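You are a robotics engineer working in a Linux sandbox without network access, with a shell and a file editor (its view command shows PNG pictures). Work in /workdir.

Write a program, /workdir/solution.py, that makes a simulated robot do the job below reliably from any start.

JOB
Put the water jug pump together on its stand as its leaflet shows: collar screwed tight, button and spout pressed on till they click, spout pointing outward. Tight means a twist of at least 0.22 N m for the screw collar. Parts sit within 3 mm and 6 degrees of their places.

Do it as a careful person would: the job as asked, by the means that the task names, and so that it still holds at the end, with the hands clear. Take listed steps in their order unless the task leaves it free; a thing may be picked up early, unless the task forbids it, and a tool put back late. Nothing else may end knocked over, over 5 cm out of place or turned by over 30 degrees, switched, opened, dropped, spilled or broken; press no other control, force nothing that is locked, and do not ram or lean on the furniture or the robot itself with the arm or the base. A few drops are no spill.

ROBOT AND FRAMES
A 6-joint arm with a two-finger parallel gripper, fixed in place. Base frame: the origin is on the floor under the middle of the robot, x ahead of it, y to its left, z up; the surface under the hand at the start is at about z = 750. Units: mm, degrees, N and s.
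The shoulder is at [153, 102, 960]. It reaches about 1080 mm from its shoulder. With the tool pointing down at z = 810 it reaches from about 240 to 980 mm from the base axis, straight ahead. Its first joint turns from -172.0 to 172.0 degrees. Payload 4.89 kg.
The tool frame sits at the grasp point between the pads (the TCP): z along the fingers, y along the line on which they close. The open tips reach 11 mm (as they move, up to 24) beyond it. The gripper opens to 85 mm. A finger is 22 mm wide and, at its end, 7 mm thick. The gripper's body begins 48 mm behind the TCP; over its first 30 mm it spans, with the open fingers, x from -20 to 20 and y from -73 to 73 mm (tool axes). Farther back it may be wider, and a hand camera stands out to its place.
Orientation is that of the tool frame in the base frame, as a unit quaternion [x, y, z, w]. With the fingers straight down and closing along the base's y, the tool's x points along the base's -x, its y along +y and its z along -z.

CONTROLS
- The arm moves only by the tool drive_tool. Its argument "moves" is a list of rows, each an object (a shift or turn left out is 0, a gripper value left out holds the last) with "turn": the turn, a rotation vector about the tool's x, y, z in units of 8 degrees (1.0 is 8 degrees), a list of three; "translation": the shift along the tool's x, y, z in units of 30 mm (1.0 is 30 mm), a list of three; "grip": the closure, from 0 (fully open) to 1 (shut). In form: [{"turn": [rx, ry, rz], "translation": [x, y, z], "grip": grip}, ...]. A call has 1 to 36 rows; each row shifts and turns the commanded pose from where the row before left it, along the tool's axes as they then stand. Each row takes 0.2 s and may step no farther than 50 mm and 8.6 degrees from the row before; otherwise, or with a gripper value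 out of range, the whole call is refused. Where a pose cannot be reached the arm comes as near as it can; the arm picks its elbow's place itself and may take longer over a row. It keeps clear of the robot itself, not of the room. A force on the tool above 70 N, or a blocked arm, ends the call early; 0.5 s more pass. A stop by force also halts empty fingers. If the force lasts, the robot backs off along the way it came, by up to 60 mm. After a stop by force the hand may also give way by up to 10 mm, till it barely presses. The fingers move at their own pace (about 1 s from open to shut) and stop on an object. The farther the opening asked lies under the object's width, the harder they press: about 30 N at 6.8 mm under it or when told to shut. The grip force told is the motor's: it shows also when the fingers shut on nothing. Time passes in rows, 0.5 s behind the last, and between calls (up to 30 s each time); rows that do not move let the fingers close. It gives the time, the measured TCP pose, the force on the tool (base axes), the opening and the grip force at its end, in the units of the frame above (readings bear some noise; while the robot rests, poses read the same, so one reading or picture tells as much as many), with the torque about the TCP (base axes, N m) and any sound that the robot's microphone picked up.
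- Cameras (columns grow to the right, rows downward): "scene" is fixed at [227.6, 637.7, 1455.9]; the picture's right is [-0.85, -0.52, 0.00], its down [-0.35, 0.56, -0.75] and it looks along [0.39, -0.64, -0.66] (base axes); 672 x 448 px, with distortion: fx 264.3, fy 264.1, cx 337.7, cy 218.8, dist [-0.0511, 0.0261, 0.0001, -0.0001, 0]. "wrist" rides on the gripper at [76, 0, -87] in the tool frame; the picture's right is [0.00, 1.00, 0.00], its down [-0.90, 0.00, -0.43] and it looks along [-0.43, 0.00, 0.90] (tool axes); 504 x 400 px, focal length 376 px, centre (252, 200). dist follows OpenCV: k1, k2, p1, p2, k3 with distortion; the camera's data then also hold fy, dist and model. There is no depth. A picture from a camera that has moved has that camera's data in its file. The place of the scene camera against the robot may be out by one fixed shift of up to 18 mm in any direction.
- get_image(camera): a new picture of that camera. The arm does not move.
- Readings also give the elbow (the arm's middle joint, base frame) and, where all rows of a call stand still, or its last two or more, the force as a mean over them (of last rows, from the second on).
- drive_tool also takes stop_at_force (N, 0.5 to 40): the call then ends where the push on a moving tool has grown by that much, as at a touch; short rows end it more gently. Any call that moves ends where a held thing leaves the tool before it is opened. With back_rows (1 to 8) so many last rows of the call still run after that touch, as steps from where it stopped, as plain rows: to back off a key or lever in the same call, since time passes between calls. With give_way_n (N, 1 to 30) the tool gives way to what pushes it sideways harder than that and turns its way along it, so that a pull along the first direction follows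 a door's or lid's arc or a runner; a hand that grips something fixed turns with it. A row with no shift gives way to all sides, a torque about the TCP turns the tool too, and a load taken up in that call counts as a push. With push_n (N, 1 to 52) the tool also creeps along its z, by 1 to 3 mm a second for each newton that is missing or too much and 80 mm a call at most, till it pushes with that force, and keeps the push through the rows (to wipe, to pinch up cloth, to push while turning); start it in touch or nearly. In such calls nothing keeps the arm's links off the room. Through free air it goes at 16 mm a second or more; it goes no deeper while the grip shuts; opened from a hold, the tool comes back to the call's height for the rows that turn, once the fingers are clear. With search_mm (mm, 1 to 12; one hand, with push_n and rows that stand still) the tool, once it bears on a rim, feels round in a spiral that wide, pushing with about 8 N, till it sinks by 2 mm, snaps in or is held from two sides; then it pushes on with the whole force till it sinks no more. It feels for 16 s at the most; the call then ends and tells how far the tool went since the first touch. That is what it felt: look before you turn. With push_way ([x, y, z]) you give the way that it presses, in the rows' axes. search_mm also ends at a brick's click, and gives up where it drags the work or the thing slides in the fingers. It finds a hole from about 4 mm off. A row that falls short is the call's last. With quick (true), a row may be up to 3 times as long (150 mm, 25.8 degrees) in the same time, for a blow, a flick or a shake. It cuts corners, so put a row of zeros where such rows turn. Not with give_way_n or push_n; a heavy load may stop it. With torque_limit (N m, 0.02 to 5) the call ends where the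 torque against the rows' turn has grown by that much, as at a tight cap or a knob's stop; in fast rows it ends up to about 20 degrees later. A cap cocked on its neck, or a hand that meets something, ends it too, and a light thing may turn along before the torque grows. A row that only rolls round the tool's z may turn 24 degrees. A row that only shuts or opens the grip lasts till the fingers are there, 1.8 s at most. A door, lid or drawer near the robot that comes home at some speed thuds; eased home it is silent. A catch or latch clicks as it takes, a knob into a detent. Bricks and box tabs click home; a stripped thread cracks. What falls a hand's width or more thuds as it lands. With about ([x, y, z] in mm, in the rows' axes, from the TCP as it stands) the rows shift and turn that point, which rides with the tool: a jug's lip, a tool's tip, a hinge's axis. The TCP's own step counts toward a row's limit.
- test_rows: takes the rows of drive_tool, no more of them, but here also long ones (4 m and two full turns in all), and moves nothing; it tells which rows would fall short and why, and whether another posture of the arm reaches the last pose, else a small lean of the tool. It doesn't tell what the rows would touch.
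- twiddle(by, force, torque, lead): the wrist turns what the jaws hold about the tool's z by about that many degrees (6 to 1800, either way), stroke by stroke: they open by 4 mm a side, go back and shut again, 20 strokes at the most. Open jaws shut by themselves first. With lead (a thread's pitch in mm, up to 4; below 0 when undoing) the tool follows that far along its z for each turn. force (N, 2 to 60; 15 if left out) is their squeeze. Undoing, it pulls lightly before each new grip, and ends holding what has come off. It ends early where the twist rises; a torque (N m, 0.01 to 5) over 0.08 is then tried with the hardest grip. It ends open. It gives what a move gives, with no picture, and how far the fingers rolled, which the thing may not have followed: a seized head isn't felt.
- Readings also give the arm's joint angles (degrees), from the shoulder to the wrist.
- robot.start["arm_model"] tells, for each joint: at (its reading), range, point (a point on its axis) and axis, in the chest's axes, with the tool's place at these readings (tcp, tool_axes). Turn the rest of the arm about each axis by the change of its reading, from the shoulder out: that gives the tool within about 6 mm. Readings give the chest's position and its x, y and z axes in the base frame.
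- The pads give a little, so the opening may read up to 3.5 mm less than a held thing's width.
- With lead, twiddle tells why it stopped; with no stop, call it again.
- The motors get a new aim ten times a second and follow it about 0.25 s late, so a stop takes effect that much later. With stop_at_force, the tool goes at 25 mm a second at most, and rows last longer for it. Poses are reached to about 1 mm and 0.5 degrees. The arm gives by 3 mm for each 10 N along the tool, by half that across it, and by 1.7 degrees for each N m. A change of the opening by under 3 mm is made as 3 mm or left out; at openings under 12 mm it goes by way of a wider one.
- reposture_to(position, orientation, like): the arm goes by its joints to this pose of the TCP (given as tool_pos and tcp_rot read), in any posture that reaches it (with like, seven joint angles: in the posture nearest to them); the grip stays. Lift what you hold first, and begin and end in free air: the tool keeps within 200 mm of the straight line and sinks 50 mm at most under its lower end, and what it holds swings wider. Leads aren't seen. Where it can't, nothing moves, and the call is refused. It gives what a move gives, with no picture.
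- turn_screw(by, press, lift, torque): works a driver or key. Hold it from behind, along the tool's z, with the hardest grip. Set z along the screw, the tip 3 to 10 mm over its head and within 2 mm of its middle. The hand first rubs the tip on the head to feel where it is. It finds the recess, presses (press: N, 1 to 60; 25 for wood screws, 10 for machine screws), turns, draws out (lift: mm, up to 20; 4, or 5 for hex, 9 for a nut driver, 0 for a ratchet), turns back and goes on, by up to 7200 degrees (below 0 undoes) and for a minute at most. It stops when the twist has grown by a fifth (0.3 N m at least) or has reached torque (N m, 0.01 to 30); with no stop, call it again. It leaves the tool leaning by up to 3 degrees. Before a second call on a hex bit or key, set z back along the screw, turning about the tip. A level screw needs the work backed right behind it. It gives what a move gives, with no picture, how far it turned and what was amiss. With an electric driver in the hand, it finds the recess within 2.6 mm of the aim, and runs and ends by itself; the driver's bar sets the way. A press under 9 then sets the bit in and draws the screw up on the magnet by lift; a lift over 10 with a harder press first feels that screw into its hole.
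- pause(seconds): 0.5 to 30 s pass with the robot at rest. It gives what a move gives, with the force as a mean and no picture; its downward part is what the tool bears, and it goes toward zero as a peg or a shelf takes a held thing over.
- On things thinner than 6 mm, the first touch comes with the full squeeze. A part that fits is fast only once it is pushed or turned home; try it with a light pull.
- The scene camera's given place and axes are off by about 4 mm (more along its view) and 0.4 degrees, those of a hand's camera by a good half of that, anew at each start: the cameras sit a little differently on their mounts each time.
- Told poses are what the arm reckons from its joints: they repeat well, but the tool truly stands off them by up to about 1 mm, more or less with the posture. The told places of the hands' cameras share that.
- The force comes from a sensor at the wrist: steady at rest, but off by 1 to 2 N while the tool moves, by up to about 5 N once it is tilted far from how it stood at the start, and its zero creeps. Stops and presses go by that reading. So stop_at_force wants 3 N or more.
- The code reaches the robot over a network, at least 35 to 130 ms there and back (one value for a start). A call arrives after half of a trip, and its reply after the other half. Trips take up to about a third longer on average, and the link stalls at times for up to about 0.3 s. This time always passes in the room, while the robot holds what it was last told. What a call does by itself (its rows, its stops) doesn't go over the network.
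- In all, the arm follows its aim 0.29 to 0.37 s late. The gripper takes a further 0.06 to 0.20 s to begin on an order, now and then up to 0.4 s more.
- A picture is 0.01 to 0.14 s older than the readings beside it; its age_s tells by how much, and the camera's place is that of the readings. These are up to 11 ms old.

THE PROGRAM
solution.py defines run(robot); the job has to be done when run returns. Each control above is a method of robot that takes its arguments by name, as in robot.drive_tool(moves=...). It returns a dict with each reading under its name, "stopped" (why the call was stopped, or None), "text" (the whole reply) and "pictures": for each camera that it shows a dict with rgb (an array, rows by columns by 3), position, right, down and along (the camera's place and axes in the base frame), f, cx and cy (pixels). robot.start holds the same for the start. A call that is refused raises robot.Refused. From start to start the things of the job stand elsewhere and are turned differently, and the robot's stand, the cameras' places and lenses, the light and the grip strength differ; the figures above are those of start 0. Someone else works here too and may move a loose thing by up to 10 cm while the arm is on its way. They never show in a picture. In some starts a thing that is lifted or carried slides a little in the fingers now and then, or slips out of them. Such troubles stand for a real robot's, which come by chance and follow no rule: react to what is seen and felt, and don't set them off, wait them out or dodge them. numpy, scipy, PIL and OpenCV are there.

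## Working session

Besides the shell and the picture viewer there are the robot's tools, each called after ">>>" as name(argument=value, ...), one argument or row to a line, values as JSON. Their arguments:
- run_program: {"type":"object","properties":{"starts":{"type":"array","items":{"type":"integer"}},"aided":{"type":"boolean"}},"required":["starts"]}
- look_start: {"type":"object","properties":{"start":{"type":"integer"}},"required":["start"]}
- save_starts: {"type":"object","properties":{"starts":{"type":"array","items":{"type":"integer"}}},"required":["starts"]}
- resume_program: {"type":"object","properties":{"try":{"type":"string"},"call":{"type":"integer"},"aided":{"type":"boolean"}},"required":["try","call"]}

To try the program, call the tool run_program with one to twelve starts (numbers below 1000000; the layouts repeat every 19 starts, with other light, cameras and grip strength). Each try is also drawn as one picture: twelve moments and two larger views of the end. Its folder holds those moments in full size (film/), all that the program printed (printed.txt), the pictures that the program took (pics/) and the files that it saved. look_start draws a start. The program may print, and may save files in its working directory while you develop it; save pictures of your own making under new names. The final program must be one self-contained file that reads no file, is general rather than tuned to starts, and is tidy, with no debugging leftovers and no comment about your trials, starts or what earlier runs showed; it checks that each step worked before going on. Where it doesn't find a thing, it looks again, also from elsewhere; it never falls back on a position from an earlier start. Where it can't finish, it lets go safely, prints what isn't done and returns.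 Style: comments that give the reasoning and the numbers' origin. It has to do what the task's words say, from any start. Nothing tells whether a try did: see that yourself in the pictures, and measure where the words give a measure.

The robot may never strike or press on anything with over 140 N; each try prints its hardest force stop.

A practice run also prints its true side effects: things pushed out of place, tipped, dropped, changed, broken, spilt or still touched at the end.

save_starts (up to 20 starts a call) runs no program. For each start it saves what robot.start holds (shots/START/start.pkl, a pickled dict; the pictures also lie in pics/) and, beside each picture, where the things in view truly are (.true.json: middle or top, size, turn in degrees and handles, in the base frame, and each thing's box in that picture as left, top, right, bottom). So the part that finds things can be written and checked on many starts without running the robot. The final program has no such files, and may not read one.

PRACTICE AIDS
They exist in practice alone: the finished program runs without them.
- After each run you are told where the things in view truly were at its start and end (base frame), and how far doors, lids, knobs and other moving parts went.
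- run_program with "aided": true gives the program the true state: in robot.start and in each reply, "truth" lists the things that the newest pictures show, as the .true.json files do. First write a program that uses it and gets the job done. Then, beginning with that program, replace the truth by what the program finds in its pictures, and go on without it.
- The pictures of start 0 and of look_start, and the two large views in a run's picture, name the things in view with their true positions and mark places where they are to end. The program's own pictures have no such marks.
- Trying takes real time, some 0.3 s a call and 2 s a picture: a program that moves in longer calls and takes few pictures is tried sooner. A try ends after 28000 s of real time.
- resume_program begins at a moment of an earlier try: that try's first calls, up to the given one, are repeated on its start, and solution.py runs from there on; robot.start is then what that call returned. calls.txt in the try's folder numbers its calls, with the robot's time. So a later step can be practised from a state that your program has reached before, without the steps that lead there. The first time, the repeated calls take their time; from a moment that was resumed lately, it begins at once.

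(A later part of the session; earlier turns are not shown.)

```bash
cd /workdir && ls && ls src dev runs | head -100 && wc -l src/*.py && cat dev/build.sh
```

```text
__pycache__
cache
dev
old
pics
runs
shots
solution.py
src
start0
tab.py
dev:
base.py
build.sh
cal0.py
cal1.py
cal2.py
cal3.py
cal4.py
collect.py
crop.py
data.py
ed.py
geo.py
grid.py
lib.py
p1.py
p2.py
p3.py
p4.py
p5.py
p6.py
proto.py
sheet.py
showlog.py
t1.py
t2.py
t3.py
t_cal.py
t_find.py
t_lay.py
t_plan.py
trace.py
x1.py

runs:
002_start1
003_start1
004_start1
005_start1
006_start1
007_start18
007_start9
008_start1
009_start14
010_start14
011_start14
012_start0
013_start14
014_start14
015_start14
016_start14
017_start14
018_start14
019_start18
019_start7
020_start18
020_start7
021_start19
021_start20
021_start21
022_start38
022_start39
022_start40
022_start41
022_start42
022_start43
022_start44
022_start45
022_start46
022_start47
023_start48
023_start49
023_start50
023_start51
023_start52
023_start53
023_start54
023_start55
023_start56
024_start48
025_start48
026_start0
027_start0
028_start14
029_start0
029_start1
029_start14

src:
a_geom.py
b_shape.py
c_parts.py
d_hand.py
e_vision.py
f_bench.py
g_plan.py
h_arm.py
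i_job.py
   80 src/a_geom.py
  151 src/b_shape.py
  102 src/c_parts.py
   67 src/d_hand.py
  273 src/e_vision.py
  197 src/f_bench.py
  214 src/g_plan.py
   63 src/h_arm.py
  487 src/i_job.py
 1634 total
#!/bin/bash
cd /workdir
if [ "$1" = final ]; then cat src/[a-z]_*.py > solution.py; else cat src/[a-z]_*.py dev/trace.py > solution.py; fi
python3 -m py_compile solution.py && wc -l solution.py
```

```bash
cd /workdir && cat src/a_geom.py src/b_shape.py src/c_parts.py src/d_hand.py
```

```text
import re
from contextlib import suppress
from functools import cached_property, lru_cache

import cv2
import numpy as np
from scipy.spatial import cKDTree
from scipy.spatial.transform import Rotation

# ---------------------------------------------------------------------------
# Poses are 4 x 4 matrices; lengths in mm, angles in degrees.
# ---------------------------------------------------------------------------
EX, EY, EZ = np.eye(3)
TABLE = 750.0  # height of the work surface, as the task gives it


def pose(at=(0, 0, 0), turn=None):
    m = np.eye(4)
    m[:3, 3] = at
    if turn is not None:
        m[:3, :3] = turn
    return m


def spin(vector):
    return cv2.Rodrigues(np.radians(np.asarray(vector, float)))[0]


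def turn_of(matrix):
    return Rotation.from_matrix(matrix[:3, :3]).as_rotvec(degrees=True)


def inv(m):
    return pose(-m[:3, :3].T @ m[:3, 3], m[:3, :3].T)


def apply(m, points):
    return np.asarray(points, float) @ m[:3, :3].T + m[:3, 3]


def norm(v):
    return np.linalg.norm(v, axis=-1)


def unit(v):
    return v / np.maximum(norm(v), 1e-9)[..., None]


def wrap(angle):
    return (angle + 180.0) % 360.0 - 180.0


def heading(v):
    return float(np.degrees(np.arctan2(v[1], v[0])))


def angle_between(a, b):
    return float(np.degrees(np.arctan2(norm(np.cross(a, b)), a @ b)))


def swing(a, b):
    """The shortest turn that takes direction a to direction b."""
    return spin(unit(np.cross(a, b)) * angle_between(a, b))


def tilt_of(m):
    return angle_between(m[:3, 2], EZ)


def upright(at, yaw=0.0):
    return pose(at, spin(EZ * yaw))



def raised(m, by):
    return pose(EZ * by) @ m


def grid(xs, ys, zs=(0,)):
    return np.stack(np.meshgrid(xs, ys, zs, indexing="ij"), -1).reshape(-1, 3).astype(float)

# ---------------------------------------------------------------------------
# Shapes: what a thing's outline looks like from any side.
# ---------------------------------------------------------------------------
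class Shape:
    """A rigid thing made of turned pieces, prisms and pipes."""
    SPACING = 2.5  # between outline points, about 5 px in a close view

    def __init__(self, rough=0.0):
        self.rough = rough               # how far flutes and ribs stand out of the shape
        self.creases = np.zeros((0, 6))  # sharp edges: point, tangent
        self.hoops = np.zeros((0, 8))    # round walls: middle, axis, radius, slope
        self.skin = np.zeros((0, 3))     # points all over the surface
        self.solids = []
        self.thin = False
        self.round = True                # the same all round its z axis

    @cached_property
    def bounds(self):
        return np.array([self.skin.min(0) - 1.5, self.skin.max(0) + 1.5])

    @cached_property
    def middle(self):
        return self.bounds.mean(0)

    @cached_property
    def radius(self):
        return norm(self.skin - self.middle).max()

    def _along(self, a, b):
        count = max(1, round(norm(b - a) / self.SPACING))
        return a + ((np.arange(count) + 0.5) / count)[:, None] * (b - a)

    def _circle(self, radius):
        count = max(8, round(2 * np.pi * radius / self.SPACING))
        a = np.arange(count) * 2 * np.pi / count
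        return np.c_[np.cos(a), np.sin(a), 0 * a]

    @staticmethod
    def _section(polygon):
        """A test for points in a polygon that is shrunk by 0.5 mm, so that an edge does not hide itself."""
        low = polygon.min(0) - 2
        mask = np.zeros(((polygon.max(0) + 2 - low) * 4).astype(int)[::-1], np.uint8)
        cv2.fillPoly(mask, [np.round((polygon - low) * 4).astype(np.int32)], 1)
        mask = cv2.erode(mask, np.ones((5, 5), np.uint8)) > 0
        return lambda a, b: mask[np.clip((b - low[1]) * 4 + 0.5, 0, mask.shape[0] - 1).astype(int),
                                 np.clip((a - low[0]) * 4 + 0.5, 0, mask.shape[1] - 1).astype(int)]

    def lathe(self, profile, rims, at=(0, 0, 0)):
        """A turned piece. profile: (r, z) corners, anticlockwise; rims: those that show as edges."""
        profile, at = np.array(profile, float), np.array(at, float)
        for r, z in rims:
            u = self._circle(r)
            self.creases = np.r_[self.creases, np.c_[at + r * u + z * EZ, np.cross(EZ, u)]]
        for a, b in zip(profile, np.roll(profile, -1, 0)):
            for r, z in self._along(a, b):
                self.skin = np.r_[self.skin, at + r * self._circle(r) + z * EZ]
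                if r > 0 and b[1] - a[1] > 0.5 * norm(b - a) and norm(b - a) > 1.9:
                    self.hoops = np.r_[self.hoops, [[*(at + z * EZ), *EZ, r, (b[0] - a[0]) / (b[1] - a[1])]]]
        within = self._section(np.where(profile == 0, [-2, 0], profile))
        self.solids.append(lambda p: within(np.hypot(p[..., 0] - at[0], p[..., 1] - at[1]), p[..., 2] - at[2]))
        return self

    def lines(self, *corners):
        """Sharp edges from corner to corner."""
        for a, b in zip(np.array(corners[:-1], float), np.array(corners[1:], float)):
            points = self._along(a, b)
            self.creases = np.r_[self.creases, np.c_[points, 0 * points + unit(b - a)]]
        return self

    def prism(self, section, x0, x1):
        """A bar along x with the given (y, z) section."""
        section = np.c_[np.zeros(len(section)), section]
        for a, b in zip(section, np.roll(section, -1, 0)):
            self.lines(b + x0 * EX, a + x0 * EX, a + x1 * EX, b + x1 * EX)
            face = self._along(a, b)[:, None] + self._along(x0 * EX, x1 * EX)
            self.skin = np.r_[self.skin, face.reshape(-1, 3)]
        within = self._section(section[:, 1:])
        self.solids.append(lambda p: within(p[..., 1], p[..., 2]) & (p[..., 0] > x0 + 0.5) & (p[..., 0] < x1 - 0.5))
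        self.round = False
        return self

    def pipe(self, path, radius):
        """A round pipe along a line of points."""
        path = np.array(path, float)
        middles = []
        for a, b in zip(path[:-1], path[1:]):
            axis = unit(b - a)
            for middle in self._along(a, b):
                middles.append(middle)
                self.hoops = np.r_[self.hoops, [[*middle, *axis, radius, 0]]]
                self.skin = np.r_[self.skin, middle + radius * self._circle(radius) @ swing(EZ, axis).T]
        tree = cKDTree(middles[1:-1])
        self.solids.append(lambda p: tree.query(p, distance_upper_bound=radius)[0] < radius - 0.5)
        self.round = False
        return self

    def wire(self, path):
        """A wire: so thin that it shows as one line and hides nothing."""
        self.creases = np.c_[path, unit(np.gradient(path, axis=0))]
        self.skin, self.thin = path, True
        return self

    def holds(self, points):
        """Which points (shape's frame) lie in the material."""
        return np.any([solid(points) for solid in self.solids] + [np.zeros(points.shape[:-1], bool)], 0)

    def hides(self, points, eye):
        """Which points this shape hides from the eye (all in the shape's frame)."""
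        low, high = self.bounds
        ray = unit(eye - points)
        near, far = np.sort([(low - points) / (ray + 1e-9), (high - points) / (ray + 1e-9)], 0)
        near, far = np.maximum(near.max(1), 1.2), np.minimum(far.min(1), norm(eye - points))
        hidden, some = np.zeros(len(points), bool), far > near
        stride = max(1.2, self.radius / 40)
        if some.any():
            steps = np.minimum(near[some, None] + np.arange(0, (far - near).max(), stride), far[some, None])
            hidden[some] = self.holds(points[some, None] + steps[..., None] * ray[some, None]).any(1)
        return hidden

    def outline(self, eye):
        """Points and tangents of all edges that the eye (shape's frame) sees."""
        middle, axis, radius, slope = self.hoops[:, :3], self.hoops[:, 3:6], self.hoops[:, 6], self.hoops[:, 7]
        height = ((eye - middle) * axis).sum(1)
        across = eye - middle - height[:, None] * axis
        cosine = (radius + slope * height) / np.maximum(norm(across), 1e-6)  # where a ray grazes the wall
        grazed, edges = np.abs(cosine) < 0.95, [self.creases]
        for side in (1, -1):
            sine = side * np.sqrt(np.maximum(1 - cosine ** 2, 0))
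            out = cosine[:, None] * unit(across) + sine[:, None] * np.cross(axis, unit(across))
            edges.append(np.c_[middle + radius[:, None] * out, unit(axis + slope[:, None] * out)][grazed])
        edges = np.concatenate(edges)
        edges = edges[~self.hides(edges[:, :3], eye)]
        return edges[:, :3], edges[:, 3:]


    def sketch(self, eye):
        """A coarse outline for searching: some 70 points, kept in store for sight lines 12 degrees apart."""
        sight = eye - self.middle
        turn = spin(EZ * (heading(sight) if self.round else 0))
        points, tangents = self._sketch(tuple(np.round(5 * unit(sight @ turn))))
        return points @ turn.T, tangents @ turn.T

    @lru_cache(maxsize=None)
    def _sketch(self, sight):
        points, tangents = self.outline(self.middle + (300 + self.radius) * unit(np.array(sight)))
        some, apart = [], np.full(len(points), np.inf)
        while len(some) < min(len(points), 70):  # spread evenly, so that a small feature counts
            some.append(apart.argmax())
            apart = np.minimum(apart, norm(points - points[some[-1]]))
        return points[some], tangents[some]

# ---------------------------------------------------------------------------
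# The things of the job. Sizes were measured in close pictures, to about 0.2 mm.
# Each part's z runs up its axis from its foot; x points to the pump's outlet.
# ---------------------------------------------------------------------------
def bar(half_width, z0, z1):
    return [(-half_width, z0), (half_width, z0), (half_width, z1), (-half_width, z1)]


def coil():
    """Nine right-hand turns, of which the first and the last lie nearly flat."""
    turns = np.arange(0, 9, 1 / 32)
    z = np.interp(turns, [0, 1, 8, 9], [0.7, 1.9, 63.1, 64.3])
    return np.c_[13.5 * np.cos(2 * np.pi * turns), 13.5 * np.sin(2 * np.pi * turns), z]


PRONG = [(19.1, 24), (19.1, 80), (10.8, 80), (7.85, 75.4), (7.85, 58)]
FOLDS = 13.1 + 8.1 * np.arange(5)


def printed(*corners):
    """A closed outline on the leaflet's face, from points (across, up the face)."""
    return np.array([(x, -97 + 0.483 * s, 5 + 0.875 * s) for x, s in corners + corners[:1]])


# The leaflet is an A3 tent card, x to its right, y to its back. It bears three dark pictures of the stand.
PRINTS = [printed((-172, 243), (-106, 226), (-130, 190), (-197, 207)), printed((29, 60), (94, 46), (72, 12), (9, 27)),
          printed((107, 77), (186, 77), (186, 15), (107, 15))]
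LEAFLET = (Shape().prism([(-97, 0), (96, 0), (46.5, 265), (-97, 5)], -210, 210)
           .lines(*PRINTS[0]).lines(*PRINTS[1]).lines(*PRINTS[2]))
BOARD = Shape().prism(bar(100, 0, 8), -100, 100)
# The two boards carry a holder each: its place on the board, and its shape.
HOLDERS = [(at, Shape().lathe([(6.5, 8), (13.8, 8), (13.8, top), (6.5, top)], [(13.8, top), (6.5, top), (13.8, 8)]))
           for at, top in (((-54, 49, 0), 40), ((-2, 54, 0), 28))]
STAND = (Shape()
         .lathe([(20.5, 24), (27.7, 24), (27.7, 62.4), (26, 65.2), (21.2, 65.2), (20.5, 62)],
                [(26, 65.2), (21.2, 65.2), (27.7, 62.4), (27.7, 24)])
         .prism(PRONG + [(-y, z) for y, z in PRONG[::-1]], 36.3, 48.5)
         .prism(bar(75, 0, 23.2), -79.8, 110.2))
BUNG = Shape().lathe([(8.8, 0), (18.3, 0), (19.8, 7.9), (26.8, 7.9), (26.8, 16), (8.8, 16)],
                     [(26.8, 16), (8.8, 16), (26.8, 7.9), (18.3, 0), (8.8, 0)])
BODY = (Shape()
        .lathe([(28.7, 0), (32.2, 0), (32.2, 29.4), (30.3, 34.9), (24.7, 34.9), (24.7, 45), (25.2, 46), (25.2, 57),
                (22.8, 57), (22.8, 34), (8, 34), (6.5, 32), (6.5, 28), (28.7, 28)],
               [(25.2, 57), (22.8, 57), (32.2, 0), (28.7, 0), (30.3, 34.9), (24.7, 34.9), (6.5, 32)])
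        .lathe([(0, 17.7), (9.4, 17.7), (9.4, 40.8), (6.6, 40.8), (6.6, 22), (0, 22)],
               [(9.4, 40.8), (6.6, 40.8), (9.4, 17.7)], at=(64.8, 0, 0))
        .prism(bar(6.7, 18.4, 25.8), 32, 56))
RISER = Shape().lathe([(0, 0), (5.2, 0), (6, 3), (6, 45.6), (11.1, 45.6), (11.1, 48.6), (6, 48.6), (6, 66), (5, 68), (0, 68)],
                      [(3.6, 68), (11.1, 48.6), (11.1, 45.6), (5.2, 0)])
RING = Shape().lathe([(6.35, 0), (11, 0), (11, 14), (6.35, 14)], [(11, 14), (6.35, 14), (11, 0), (6.35, 0)])
SPRING = Shape().wire(coil())
BELLOWS = Shape().lathe([(18.9, 0), (19.3, 0), (21.3, 2), (21.3, 6), (24.6, 6), (24.6, 9), (17.6, 9)]
                        + [corner for z in FOLDS for corner in ((20.6, z), (17.6, z + 4))]
                        + [(17.6, 51), (18.9, 51), (18.9, 53.8), (4.9, 53.8), (4.9, 62.5), (4, 64), (0, 64),
                           (0, 49), (15.5, 49), (15.5, 3)],
                        [(19.1, 0), (24.6, 6), (24.6, 9), (18.9, 51), (18.9, 53.8), (3.8, 64)] + [(20.6, z) for z in FOLDS])
COLLAR = Shape(rough=0.6).lathe([(26.8, 0), (28.8, 0), (28.8, 20), (21.1, 20), (21.1, 18), (26.8, 18)],
                                [(28.8, 20), (21.1, 20), (28.8, 0), (26.8, 0)])
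BUTTON = Shape().lathe([(0, 0), (24.6, 0), (24.6, 14.8), (23, 16.3), (12, 18.3), (0, 19)], [(24.6, 0), (24.5, 14.8), (5.2, 0)])
SPOUT = (Shape()
         .lathe([(0, 0), (5, 0), (6, 2), (6, 15), (9.2, 15), (9.2, 34.6), (0, 34.6)], [(9.2, 15), (9.2, 34.6), (5, 0)])
         .pipe([(x, 0, z) for x, z in ((0, 34.6), (0, 63.8), (1, 69.5), (4, 74.4), (8.5, 78), (14, 79.7), (50.5, 84.3),
                                       (55.8, 84), (60.6, 82), (64.5, 78.4), (66.9, 73.8), (71.1, 60.4))], 5.25))


class Part:
    """One loose part.
    seat: where its foot ends up, in the stand's frame.      hosts: the parts that guide it there, first to last.
    pinches: heights on its axis to grip it at, best first.  drop: from how high it finds its own way to the seat.
    proud: how far above the seat it rests until it is screwed or pressed home.
    straddle: the opening at which the finger tips bear on its top.
    tip: the lean from which it falls back onto its foot; 0.7 of the angle at which it would balance.
    beds: for a part that is not round, the directions in it that can point down when it lies at rest."""

    def __init__(self, name, shape, colour, seat, hosts, pinches, drop, tip, proud=0, straddle=0, beds=(),
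                 reversible=False):
        self.name, self.shape, self.colour, self.seat, self.hosts = name, shape, colour, pose(seat), hosts
        self.pinches, self.drop, self.tip, self.proud = pinches, drop, tip, proud
        self.straddle, self.reversible = straddle, reversible
        self.beds = [unit(np.array(bed, float)) for bed in beds or ((0, 0, -1), (1, 0, 0))]
        # Orientations to try in a search, some 22 degrees apart: a fit finds its way from half of that.
        if shape.round:
            self.rests = [spin(EZ * yaw) @ spin(EY * tilt) for tilt in np.arange(0, 91 if reversible else 181, 22.5)
                          for yaw in np.linspace(0, 360, max(1, round(16 * np.sin(np.radians(tilt)))), endpoint=False)]
        else:
            self.rests = [spin(EZ * yaw) @ swing(bed, -EZ) for bed in self.beds for yaw in range(0, 360, 12)]


GREY, YELLOW, BLUE, RED = (10, 10, 9), (180, 138, 42), (45, 85, 130), (175, 60, 48)
bung = Part("neck bung", BUNG, YELLOW, (0, 0, 57), (), (9, 12), 6.5, 55, straddle=30)
body = Part("pump body", BODY, BLUE, (0, 0, 43), (), (41, 47, 15), 8, 30, straddle=42,
            beds=((0, 0, -1), (0.36, 0.93, 0), (0.36, -0.93, 0), (0.01, 0, 1)))
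riser = Part("riser tube", RISER, GREY, (0, 0, 32), (body,), (55, 59, 63), 32, 0)
ring = Part("valve ring", RING, RED, (0, 0, 81), (riser,), (10.5, 8), 16, 35, straddle=15, reversible=True)
spring = Part("pump spring", SPRING, GREY, (0, 0, 78), (ring,), (33, 42, 51), 12, 10, reversible=True)
bellows = Part("pump bellows", BELLOWS, GREY, (0, 0, 94), (spring, body), (24, 34, 44), 6, 15)
collar = Part("screw collar", COLLAR, BLUE, (0, 0, 87), (bellows, body), (8, 12), 3, 50, proud=8, straddle=46)
button = Part("press button", BUTTON, RED, (0, 0, 148), (bellows,), (7, 10), 3, 52, proud=1.5)
spout = Part("pump spout", SPOUT, GREY, (64.8, 0, 70.3), (body,), (39.7, 49, 56, 27), 6, 0, proud=1.5,
             beds=((0, 0, -1), (0, 1, 0), (0, -1, 0)))
PARTS = [bung, body, riser, ring, spring, bellows, collar, button, spout]  # the leaflet's steps 2 to 10


# ---------------------------------------------------------------------------
# The robot's own shape and reach.
# ---------------------------------------------------------------------------
DOWN = np.diag([-1.0, 1.0, -1.0])  # fingers down, camera towards the robot
FULL_GAP = 85.3
SHOULDER = np.array([60.0, 0.0, 960.0])  # where the first two joint axes cross (arm_model)
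UPPER_ARM, FOREARM, SIDE_STEP, WRIST, HAND = 425.0, 392.0, 133.9, 100.0, 242.0  # link lengths (arm_model)


def tip_reach(gap):
    """How far the tips reach beyond the TCP: they swing on 55 mm links, 24 mm out when shut, 11 when open."""
    return 24.2 - 55 + np.sqrt(55 ** 2 - (gap / 2 - 7) ** 2)


def hand_boxes(gap):
    """The hand as boxes in the tool frame: low corners, high corners, and the room each wants round it.
    The sizes are the data sheet's and those seen in pictures. The two pads come first, the camera last."""
    tip, y = tip_reach(gap), gap / 2
    finger = [(11, y, y + 7.5, tip - 38, tip, 0.5),
              (8, y + 7, y + 16, tip - 20, tip - 8, 0.5),
              (9, y + 7, y + 23, tip - 38, tip - 20, 1),
              (19, max(7, y - 1), y + 32, tip - 52, tip - 38, 1),
              (20, max(7, y / 2 + 3), min(y + 44, 73), -50, tip - 52, 1)]
    boxes = [(-x, min(s * y0, s * y1), z0, x, max(s * y0, s * y1), z1, room)
             for x, y0, y1, z0, z1, room in finger for s in (1, -1)]
    boxes += [(-20, -73, -90, 20, 73, -48, 1),
              (-39, -45, -195, 39, 45, -78, 3),
              (-62, -18, -140, -39, 18, -80, 3),
              (39, -26, -135, 110, 26, -70, 4)]
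    boxes = np.array(boxes, float)
    return boxes[:, :3], boxes[:, 3:6], boxes[:, 6]


def posture(tcp, lenient=False):
    """For a tool pose: the angles of turret, pitch, side tilt and roll, and points along the wrist and
    forearm. Unless lenient, None where the arm, elbow up, does not get there with some travel to spare."""
    along = tcp[:3, 2]
    wrist = tcp[:3, 3] - HAND * along - SHOULDER
    turret = heading(wrist) - np.degrees(np.arcsin(SIDE_STEP / max(norm(wrist[:2]), SIDE_STEP)))
    out = np.array([np.cos(np.radians(turret)), np.sin(np.radians(turret)), 0])
    side = np.array([-out[1], out[0], 0])
    link = unit(np.cross(along, side))
    end = wrist - WRIST * link - SIDE_STEP * side
    span = norm(end)
    reach = (span ** 2 + UPPER_ARM ** 2 - FOREARM ** 2) / (2 * span)
    elbow = (reach * end + np.sqrt(max(UPPER_ARM ** 2 - reach ** 2, 0)) * np.cross(end, side)) / span
    roll = heading((-link @ tcp[:3, 0], link @ tcp[:3, 1]))
    tilt = np.degrees(np.arcsin(along @ side))
    # Tilted by over 45 degrees towards the forearm, the camera meets it; the robot's mast stands behind it on the right.
    if not lenient and not (230 < span < UPPER_ARM + FOREARM - 8 and abs(roll) < 168 and -44 < tilt < 68
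                            and norm(wrist[:2]) > 200 and end @ out > 60 and elbow @ out > (-80 if turret > 15 else -230)):
        return None
    points = [wrist + 30 * along, wrist - 20 * along, wrist - WRIST * link + 10 * side,
              end + 60 * side, end, 0.75 * end + 0.25 * elbow, 0.5 * (end + elbow)]
    return np.array([turret, heading((link @ out, link[2])), tilt, roll]), SHOULDER + np.array(points)


def attitude(turret, pitch, tilt, roll):
    """The tool's orientation from the angles of posture()."""
    return spin(EZ * turret) @ spin(-EY * pitch) @ spin(EX * tilt) @ DOWN @ spin(EZ * roll)


def outward(point):
    """The heading from the robot's turret to a point."""
    return heading(point - SHOULDER)
```

```bash
cd /workdir && cat src/e_vision.py src/f_bench.py
```

```text
# ---------------------------------------------------------------------------
# Seeing: shapes are fitted to the edges in pictures of the hand camera.
# ---------------------------------------------------------------------------
def camera_of(picture):
    axes = np.array([picture[k] for k in ("right", "down", "along")]).T
    return pose(picture["position"], Rotation.from_matrix(axes).as_matrix())


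def likeness(pixels, colour):
    """How well each pixel has this hue; 13 degrees in colour space cover the cameras' casts."""
    cosine = np.minimum(unit(pixels + 4) @ unit(np.array(colour, np.float32)), 1)
    return np.exp(-(np.degrees(np.arccos(cosine)) / 13) ** 4)


class View:
    """One picture with its camera, its colour slopes and the pixels that the fingers leave clear."""

    def __init__(self, picture, gap, told_mount, mount):
        self.rgb, self.f, self.gap = picture["rgb"], picture["f"], gap
        self.centre = np.array([picture["cx"], picture["cy"]]) - 0.5  # pixel middles lie at whole numbers
        self.tool = camera_of(picture) @ inv(told_mount)
        self.image = cv2.GaussianBlur(self.rgb.astype(np.float32), (0, 0), 0.7)
        self.image *= 128 / np.percentile(self.image, 60)
        self.slope = [cv2.Sobel(self.image, -1, 1 - k, k, scale=1 / 8) for k in (0, 1)]
        # The median slope is that of the grain; an edge counts half when it is 3 times as steep.
        self.faint = max(3 * float(np.median(norm(self.slope[0]))), 2.5)
        self.mount_at(mount)

    def mount_at(self, mount):
        """Takes the camera to sit at this pose in the tool frame."""
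        self.camera = self.tool @ mount
        self.clear = np.zeros(self.rgb.shape[:2], np.uint8)
        self.clear[2:-2, 2:-2] = 1
        for low, high, _ in list(zip(*hand_boxes(self.gap)))[:10]:
            self.paint(self.clear, apply(inv(mount), grid(*zip(low - 0.7, high + 0.7))))
        self.responses = {}

    def paint(self, mask, points):
        """Zeroes the convex patch that these points (camera's frame) cover."""
        uv = np.clip(self.pixels(points[points[:, 2] > 5]), -3000, 3000)
        if len(uv) > 2:
            cv2.fillConvexPoly(mask, cv2.convexHull(np.round(uv).astype(np.int32)), 0)

    def pixels(self, points):
        """Pixels of points given in the camera's frame."""
        return self.centre + self.f * points[..., :2] / np.maximum(points[..., 2:], 1.0)

    def cells(self, uv):
        """Rows and columns; what lies outside the picture goes to its border, which is never clear."""
        return (np.clip(uv[..., 1] + 0.5, 0, self.clear.shape[0] - 1).astype(int),
                np.clip(uv[..., 0] + 0.5, 0, self.clear.shape[1] - 1).astype(int))

    def shows(self, uv):
        return self.clear[self.cells(uv)] > 0

    def hidden(self, points, others):
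        """Which points (base frame) lie behind one of the other things."""
        hidden = np.zeros(len(points), bool)
        for other, where in others:
            hidden[~hidden] = other.hides(apply(inv(where), points[~hidden]), apply(inv(where), self.camera[:3, 3]))
        return hidden

    def edges(self, shape, place, others=()):
        """The visible outline of a shape at a place in the camera's frame: points, pixels, normals."""
        points, tangents = shape.outline(inv(place)[:3, 3])
        points, tangents = apply(place, points), tangents @ place[:3, :3].T
        uv = self.pixels(points)
        run = self.pixels(points + 0.1 * tangents) - uv
        keep = self.shows(uv) & (norm(run) > 0.03 * self.f / points[:, 2])  # not seen end on
        keep[keep] = ~self.hidden(apply(self.camera, points[keep]), others)
        return points[keep], uv[keep], unit(run[keep])[:, ::-1] * [1, -1]

    def across(self, uv, normals, offsets, thin):
        """How much of an edge (thin: of a bright line) lies at each offset along each normal."""
        nx, ny = normals[:, 0, None, None], normals[:, 1, None, None]

        def slopes(shifts):
            at = (uv[:, None, None] + shifts[:, None, None] * normals[:, None, None]
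                  + np.array([-1.5, 0, 1.5])[:, None] * (normals[:, ::-1] * [-1, 1])[:, None, None])
            at = at.astype(np.float32).reshape(len(uv), -1, 2)
            return np.array([cv2.remap(s, at, None, cv2.INTER_LINEAR).reshape(len(uv), -1, 3, 3).mean(2)
                             for s in self.slope])
        gx, gy = (slopes(offsets - 1) - slopes(offsets + 1)) / 2 if thin else slopes(offsets)
        strength = (gx * nx + gy * ny).sum(-1) / np.sqrt(3) if thin else norm(gx * nx + gy * ny)
        return np.maximum(strength - norm(gx * ny - gy * nx), 0)

    def match(self, uv, normals, reach, thin):
        """For each outline pixel the offset to the likeliest edge nearby, and how clear that is (0 to 1)."""
        offsets = np.arange(-reach - 1, reach + 1.01, 0.5)
        g = self.across(uv, normals, offsets, thin)
        before, mid, after = g[:, :-2], g[:, 1:-1], g[:, 2:]
        clarity = mid ** 2 / (mid ** 2 + self.faint ** 2) * ((mid >= before) & (mid > after))
        merit = clarity * mid ** 0.25 * np.exp(-(offsets[1:-1] / reach) ** 2 * 1.5)
        pick = np.arange(len(uv)), merit.argmax(1)
        bend = np.minimum(before[pick] - 2 * mid[pick] + after[pick], -1e-6)
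        return offsets[1:-1][pick[1]] + np.clip(0.25 * (before - after)[pick] / bend, -0.3, 0.3), clarity[pick]

    @cached_property
    def grain(self):
        """For each pixel how clear an edge runs through it, and twice the angle of its normal (radians)."""
        gx, gy = self.slope
        stretch, shear = (gx * gx - gy * gy).sum(2), 2 * (gx * gy).sum(2)
        power = np.hypot(stretch, shear)
        return power / (power + self.faint ** 2), np.arctan2(shear, stretch)

    def response(self, slack):
        """For eight directions, in percent: does an edge within slack pixels run this way rather than any way?"""
        if slack not in self.responses:
            clarity, double = self.grain
            disc = cv2.getStructuringElement(cv2.MORPH_ELLIPSE, (2 * slack + 1,) * 2)
            maps = np.array([cv2.dilate(clarity * np.maximum(np.cos(double - k * np.pi / 4), 0) ** 2, disc)
                             for k in range(8)], np.float32)
            self.responses[slack] = (100 * (maps - 0.7 * maps.mean(0)) * self.clear).astype(np.int8)
        return self.responses[slack]

    def cue(self, colour, free):
        """Where a thing may be: its colour or, for a colourless one, edges that run more than one way."""
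        if colour != GREY:
            return cv2.GaussianBlur(likeness(self.image, colour) * free, (0, 0), 10)
        clarity, double = self.grain
        weight = clarity ** 2 * free * cv2.erode(likeness(self.image, GREY), np.ones((5, 5)))
        total, stretch, shear = (cv2.GaussianBlur(weight * m, (0, 0), 12) for m in (1, np.cos(double), np.sin(double)))
        return total - 0.8 * np.hypot(stretch, shear)


def adjust(shape, views, place, spread, reaches=(8, 5, 3, 2, 2), others=()):
    """Least squares on the edges. place(x, view) is the shape's pose in that view's camera; x starts at 0
    with the given spread. Returns x, the share of the outline that lies on edges, and its count of points."""
    spread = np.array(spread, float)
    x = np.zeros(len(spread))
    for reach in reaches:
        rows, misses, clarity, rough = [], [], [], []
        for view in views:
            now = place(x, view)
            points, uv, normals = view.edges(shape, now, others)
            if len(uv) < 8:
                continue
            own = apply(inv(now), points)
            rows.append(np.array([((view.pixels(apply(place(x + d, view), own)) - uv) * normals).sum(1) / 0.01
                                  for d in 0.01 * np.eye(len(x))]).T)
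            rough.append(shape.rough * view.f / points[:, 2])
            miss, clear = view.match(uv, normals, reach + round(rough[-1].mean()), shape.thin)
            misses.append(miss)
            clarity.append(clear)
        if not rows:
            return x, 0.0, 0
        rows, misses, clarity, rough = map(np.concatenate, (rows, misses, clarity, rough))
        step, scatter = np.zeros(len(x)), np.hypot(0.3 * reach, rough)
        for _ in range(5):
            # Neighbouring points err together, hence the factor 0.25 against the spread.
            weight = 0.25 * clarity / (scatter ** 2 + (misses - rows @ step) ** 2)
            step = np.linalg.solve(rows.T * weight @ rows + np.diag(spread ** -2.0),
                                   rows.T @ (weight * misses) - x / spread ** 2)
        x = x + step
    return x, float(np.mean(clarity * np.exp(-((misses - rows @ step) / np.hypot(1.2, rough)) ** 2))), len(misses)


class Match:
    """A pose, and the share of the outline that lies on edges there. A thing that is there reaches
    0.5 to 0.9, one that is not about 0.15. Of two matches, the one with more outline weighs more."""

    def __init__(self, place=None, share=0.0, count=0):
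        self.place, self.share, self.count = place, share, count
        self.merit = (share - 0.15) * count ** 0.3 if count else -1.0


def best(matches):
    return max(matches, key=lambda match: match.merit, default=Match())


FREE = (6, 6, 6, 12, 12, 12)           # spreads of a fit: shifts along, then turns about, the thing's own axes
FLAT = (8, 8, 0.01, 0.01, 0.01, 5)     # a thing that stands flat on the table


def fit(shape, views, start, spread=FREE, **options):
    """The pose near start in which the shape fits the views best."""
    def nudged(x):
        return start @ pose(shape.middle + x[:3], spin(x[3:])) @ pose(-shape.middle)
    x, share, count = adjust(shape, views, lambda x, view: inv(view.camera) @ nudged(x), spread, **options)
    return Match(nudged(x), share, count)


def scan(shape, views, start, shifts, slack):
    """Tries the shape at start plus each of the shifts (base frame); gives the best score and its pose."""
    total, count = np.zeros(len(shifts)), np.zeros(len(shifts))
    for view in views:
        place = inv(view.camera) @ start
        points, tangents = shape.sketch(inv(place)[:3, 3])
        points = apply(place, points)
        run = view.pixels(points + tangents @ place[:3, :3].T) - view.pixels(points)
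        way = np.round(np.arctan2(-run[:, 0], run[:, 1]) * 8 / np.pi).astype(int) % 8
        cells = view.cells(view.pixels(points + (shifts @ view.camera[:3, :3])[:, None]))
        total += view.response(slack)[(way, *cells)].mean(1) / 100
        count += view.clear[cells].mean(1)
    score = total / (count + 0.4)  # a glimpse of a corner must not win
    return score.max(), pose(shifts[score.argmax()]) @ start


def facing(views, point, radius):
    """The views in which something of a ball round the point can show."""
    def faces(view):
        p = apply(inv(view.camera), point)
        return p[2] > 30 and np.all(np.abs(p[:2]) < view.centre / view.f * p[2] + 0.7 * radius)
    return [view for view in views if faces(view)]


def scans(shape, views, starts, reach, step, ground=None):
    """Scans a square round each start pose; gives scores and poses, the best first.
    With ground, a function of points, each trial pose is set down on what lies under it."""
    square = grid(*[np.arange(-reach, reach + 0.1, step)] * 2)
    finds = []
    for start in starts:
        shifts = square
        if ground:
            skin = apply(start, shape.skin[::3])
            foot = skin[skin[:, 2] < skin[:, 2].min() + 1].mean(0)
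            shifts = square + np.outer(ground(foot + square) - foot[2], EZ)
        seen = facing(views, apply(start, shape.middle), shape.radius + reach)
        finds.append(scan(shape, seen, start, shifts, max(1, round(step / 3))))
    return sorted(finds, key=lambda find: -find[0])


def search(shape, views, starts, reach, step, others=(), keep=5):
    """For a large thing that stands flat: fits the most promising finds of a scan and gives them, the best first."""
    matches = [fit(shape, facing(views, apply(place, shape.middle), shape.radius), place, FLAT,
                   reaches=(step + 4, 8, 5, 3, 2, 2), others=others)
               for _, place in scans(shape, views, starts, reach, step)[:keep]]
    return sorted(matches, key=lambda match: -match.merit)


def tint(shape, views, place, colour, others=()):
    """The share of a shape's picture that has the colour."""
    points, values = apply(place, shape.skin[::1 + len(shape.skin) // 150]), [np.zeros(1)]
    for view in facing(views, apply(place, shape.middle), shape.radius):
        uv = view.pixels(apply(inv(view.camera), points))
        values.append(likeness(view.image[view.cells(uv[view.shows(uv) & ~view.hidden(points, others)])], colour))
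    return float(np.concatenate(values).mean())


def spots(views, colour, points, others, count):
    """Those of the points where the views agree best that there is something which is not known yet."""
    total, seen = np.zeros(len(points)), np.zeros(len(points))
    for view in views:
        free = view.clear.copy()
        for other, where in others:
            place = inv(view.camera) @ where
            if other in (STAND, BOARD):  # a part may lie on these, so only their edges are struck out
                free[view.cells(view.edges(other, place)[1])] = 0
            else:
                view.paint(free, apply(place, other.skin[::5]))
        free = cv2.erode(free, np.ones((9, 9), np.uint8))
        cells = view.cells(view.pixels(apply(inv(view.camera), points)))
        total += np.sqrt(np.maximum(view.cue(colour, free), 0))[cells] * free[cells]
        seen += free[cells]
    score, found = total / (seen + 0.5), []
    while len(found) < count and score.max() > 0.05:
        found.append(points[score.argmax()])
        score[norm((points - found[-1])[:, :2]) < 36] = 0
    return found


def calibrate(views, stand, mount):
    """Fits the stand and the camera's pose on the hand together, in views that turn round the stand.
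    The camera may be 8 mm off along the fingers, too far for one fit, so it starts from three depths."""
    def fitted(stand, mount):
        def seats(x):
            return stand @ upright(x[:3], x[3]), mount @ pose(x[4:7], spin(x[7:]))
        x, share, _ = adjust(STAND, views, lambda x, view: inv(view.tool @ seats(x)[1]) @ seats(x)[0],
                             (4, 4, 0.3, 3, 3, 3, 3, 0.3, 0.3, 0.3), reaches=(14, 8, 5, 3, 2, 2))
        return (share, *seats(x))
    return max((fitted(stand, raised(mount, depth)) for depth in (-6, 0, 6)), key=lambda result: result[0])


# ---------------------------------------------------------------------------
# What is known of the things on the table.
# ---------------------------------------------------------------------------
SURE = 0.36  # share of the outline from which a thing counts as seen; see Match


class Trouble(Exception):
    """A step did not go as planned; the job looks again and tries anew."""


class Terrain:
    """The heights of things over the table, in 2 mm cells of the leaflet's frame."""
    CORNER, SIZE = np.array([-800, -950]), (800, 600)

    def __init__(self, leaflet, things):
        self.back, self.maps = inv(leaflet), {}
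        self.tops = np.full(self.SIZE, TABLE, np.float32)
        for shape, place in things:
            self.add(apply(place, shape.skin))

    def add(self, points):
        np.maximum.at(self.tops, self.cells(points), points[:, 2])

    def cells(self, points):
        xy = (points @ self.back[:2, :3].T + self.back[:2, 3] - self.CORNER) / 2
        return tuple(np.clip(xy[..., k], 0, self.SIZE[k] - 1).astype(int) for k in (0, 1))

    def height(self, points, side=2):
        """The highest thing within side mm of each point."""
        if side not in self.maps:
            tops = cv2.dilate(self.tops, cv2.getStructuringElement(cv2.MORPH_ELLIPSE, (side + 1,) * 2))
            # A wall stands 115 mm or more behind the leaflet's middle, and another 600 mm to its right.
            tops[:, (100 - self.CORNER[1]) // 2:] = tops[(570 - self.CORNER[0]) // 2:] = np.inf
            self.maps[side] = tops
        return self.maps[side][self.cells(points)]

    def lack(self, points, side=2):
        """How far these points have to go up to be clear; below 0 they are clear by that much."""
        return float((self.height(points, side) - points[:, 2]).max())


def has_prints(view, leaflet):
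    """Whether the dark pictures show: along most of their borders it is far darker inside than outside."""
    rims = [(corners[1:].mean(0), np.r_[corners[1:], (corners[1:] + corners[:-1]) / 2]) for corners in PRINTS]
    inner, outer = (view.pixels(apply(inv(view.camera) @ leaflet,
                                      np.concatenate([middle + scale * (rim - middle) for middle, rim in rims])))
                    for scale in (0.75, 1.2))
    darker = view.image[view.cells(inner)].sum(1) < 0.65 * view.image[view.cells(outer)].sum(1)
    darker = darker[view.shows(inner) & view.shows(outer)]
    return len(darker) >= 6 and darker.mean() > 0.6


def find_leaflet(view):
    """Searches 340 to 960 mm ahead of the camera; the leaflet faces the robot to within 36 degrees."""
    points = [view.camera[:3, 3] * [1, 1, 0] + spin(EZ * (heading(view.camera[:3, 2]) + aside)) @ [ahead, 0, TABLE]
              for ahead in (450, 650, 850) for aside in (-24, -8, 8, 24)]
    starts = [upright(p, outward(p) - 90 + yaw) for p in points for yaw in range(-36, 37, 6)]
    return best(match for match in search(LEAFLET, [view], starts, 112, 14)
                if tint(LEAFLET, [view], match.place, GREY) > 0.7 and has_prints(view, match.place))


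def flipped(part, place):
    """The same place for a part that may go in either way up, with its ends changed over."""
    return place @ pose(2 * part.shape.middle * EZ, spin(EX * 180))


class Bench:
    def __init__(self, leaflet):
        self.leaflet = leaflet
        self.boards, self.holders = [], []  # (shape, pose) each
        self.stand = None
        self.seated = {}                    # part: pose in the stand's frame
        self.loose = {}                     # part: pose in the base frame

    def pump(self, but=None):
        return [(part.shape, self.stand @ place) for part, place in self.seated.items() if part is not but]

    def plates(self):
        return self.boards + ([] if self.stand is None else [(STAND, self.stand)])

    def things(self, but=None):
        return ([(LEAFLET, self.leaflet)] + self.plates() + self.holders + self.pump(but)
                + [(part.shape, place) for part, place in self.loose.items() if part is not but])

    def terrain(self, but=None):
        return Terrain(self.leaflet, self.things(but))

    def crest(self):
        """The height of the pump's top, as far as it is built."""
        return max(apply(place, shape.skin)[:, 2].max() for shape, place in self.pump() + [(STAND, self.stand)])

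    def screens(self, point, but=None):
        """The things near enough to hide something at this point."""
        return [(shape, place) for shape, place in self.things(but)
                if norm(apply(place, shape.middle) - point) < shape.radius + 110]

    def goal(self, part, host=-1):
        """Where a part comes to rest, upright and in line with the top of one of its hosts."""
        place = raised(part.seat, part.proud)
        if part.hosts:
            host = part.hosts[host]
            mouth = [*part.seat[:2, 3], 40 if host is body else host.shape.bounds[1, 2]]
            place[:2, 3] = apply(self.seated[host], mouth)[:2]
        return self.stand @ place

    def follow_stand(self, views, others=()):
        """Measures the stand anew, with a search if it is no longer where it was. Gives how far it has gone."""
        others = self.pump() + list(others)
        match = fit(STAND, views, self.stand, FLAT, reaches=(5, 3, 2, 2), others=others)
        if match.share < 0.5:
            starts = [self.stand @ upright((0, 0, 0), yaw) for yaw in range(-30, 31, 5)]
            for near in search(STAND, views, starts, 120, 6, others[len(self.seated):], keep=3):
                pump = [(part.shape, near.place @ place) for part, place in self.seated.items()]
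                match = best([match, fit(STAND, views, near.place, FLAT, others=pump + others[len(pump):])])
        if match.share < SURE:
            raise Trouble("the stand is not in sight")
        gone = norm(apply(match.place, grid((-50, 50), (0,))) - apply(self.stand, grid((-50, 50), (0,)))).max()
        self.stand = match.place
        return gone

    def tiles(self, xs, ys, yaws):
        return [self.leaflet @ upright(point, yaw) for point in grid(xs, ys) for yaw in yaws]

    def find_stand(self, views, others=()):
        """Searches the table in front of the leaflet. The plate looks the same half a turn round, so each find
        is tried both ways; its height is left free, to take up what the camera's place is off."""
        tiles = self.tiles((-300, -100, 100, 300), (-430, -230), np.arange(0, 180, 7.5))
        middle = pose(STAND.middle)
        found = best(fit(STAND, facing(views, place[:3, 3], STAND.radius), place @ middle @ upright((0, 0, 0), yaw) @ inv(middle),
                         (8, 8, 5, 0.01, 0.01, 5), reaches=(14, 8, 5, 3, 2, 2), others=others)
                     for _, place in scans(STAND, views, tiles, 100, 8)[:4] for yaw in (0, 180))
        found.place[2, 3] = TABLE
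        return found

    def find_boards(self, views):
        self.boards, self.holders = [], []
        tiles = self.tiles(range(-400, 401, 200), (-430, -230), np.arange(0, 90, 7.5))
        others = self.things()
        for match in search(BOARD, views, tiles, 100, 8, others, keep=10):
            if len(self.boards) == 2 or match.share < SURE or any(norm(match.place[:2, 3] - place[:2, 3]) < 150 for _, place in self.plates()):
                continue
            self.boards.append((BOARD, match.place))
            holder, shape = max(((fit(shape, views, match.place @ upright((0, 0, 0), yaw) @ pose(at),
                                      (2, 2, 0.01, 0.01, 0.01, 0.01), reaches=(4, 2, 2)), shape)
                                 for at, shape in HOLDERS for yaw in (0, 90, 180, 270)), key=lambda pair: pair[0].merit)
            self.holders.append((shape, holder.place))

    def find(self, part, views, points=None):
        """Looks for a part, lying any way, round the given points or else anywhere on the table."""
        shape = part.shape
        if points is None:
            everywhere = apply(self.leaflet, grid(range(-570, 571, 6), range(-760, 100, 6), (15, 45)))
            points = [place[:3, 3] + 55 * EZ for _, place in self.holders if part is spout]
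            points += spots(views, part.colour, everywhere, self.things(part), 24 if part.colour == GREY else 4)
        beds = Terrain(self.leaflet, self.plates())
        reach = 4 * round((0.55 * shape.radius + 8) / 4)
        found, top = Match(), 0.2
        for point in points:
            starts = [pose(point, rest) @ pose(-shape.middle) for rest in part.rests]
            for score, place in scans(shape, views, starts, reach, 4, lambda p: beds.tops[beds.cells(p)])[:6]:
                top = max(top, score)
                if score > 0.8 * top:
                    found = best([found, self.judge(part, views, place)])
            if found.share > 0.5 and top > 0.3:
                break
        return self.turned(part, views, found)

    def turned(self, part, views, match):
        """The bulk of some parts fits in any turn about their axis, so these are tried all round."""
        step = {spring: 90, body: 18, spout: 24}.get(part, 360) if match.share > 0.15 else 360
        return best([match] + [self.judge(part, views, match.place @ upright((0, 0, 0), turn))
                               for turn in range(step, 360, step)])

    def judge(self, part, views, start, **options):
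        """Fits a loose part; no match if it has the wrong colour or lies in something else."""
        middle = apply(start, part.shape.middle)
        others = self.screens(middle, part)
        views = facing(views, middle, part.shape.radius)
        match = fit(part.shape, views, start, others=others, **options)
        skin = apply(match.place, part.shape.skin[::4])
        inside = max([shape.holds(apply(inv(place), skin)).mean() for shape, place in others] + [0])
        if inside > 0.15 or skin[:, 2].min() < TABLE - 5 or tint(part.shape, views, match.place, part.colour, others) < 0.5:
            return Match()
        if part.reversible and tilt_of(match.place) > 90:
            match.place = flipped(part, match.place)
        return match

    def find_parts(self, views):
        """Large and coloured parts first, since what is found is struck out for the rest."""
        self.loose = {}
        for part in (body, collar, bung, button, ring, spout, bellows, spring, riser):
            if part not in self.seated:
                match = self.find(part, views)
                if match.share > SURE:
                    self.loose[part] = match.place
```

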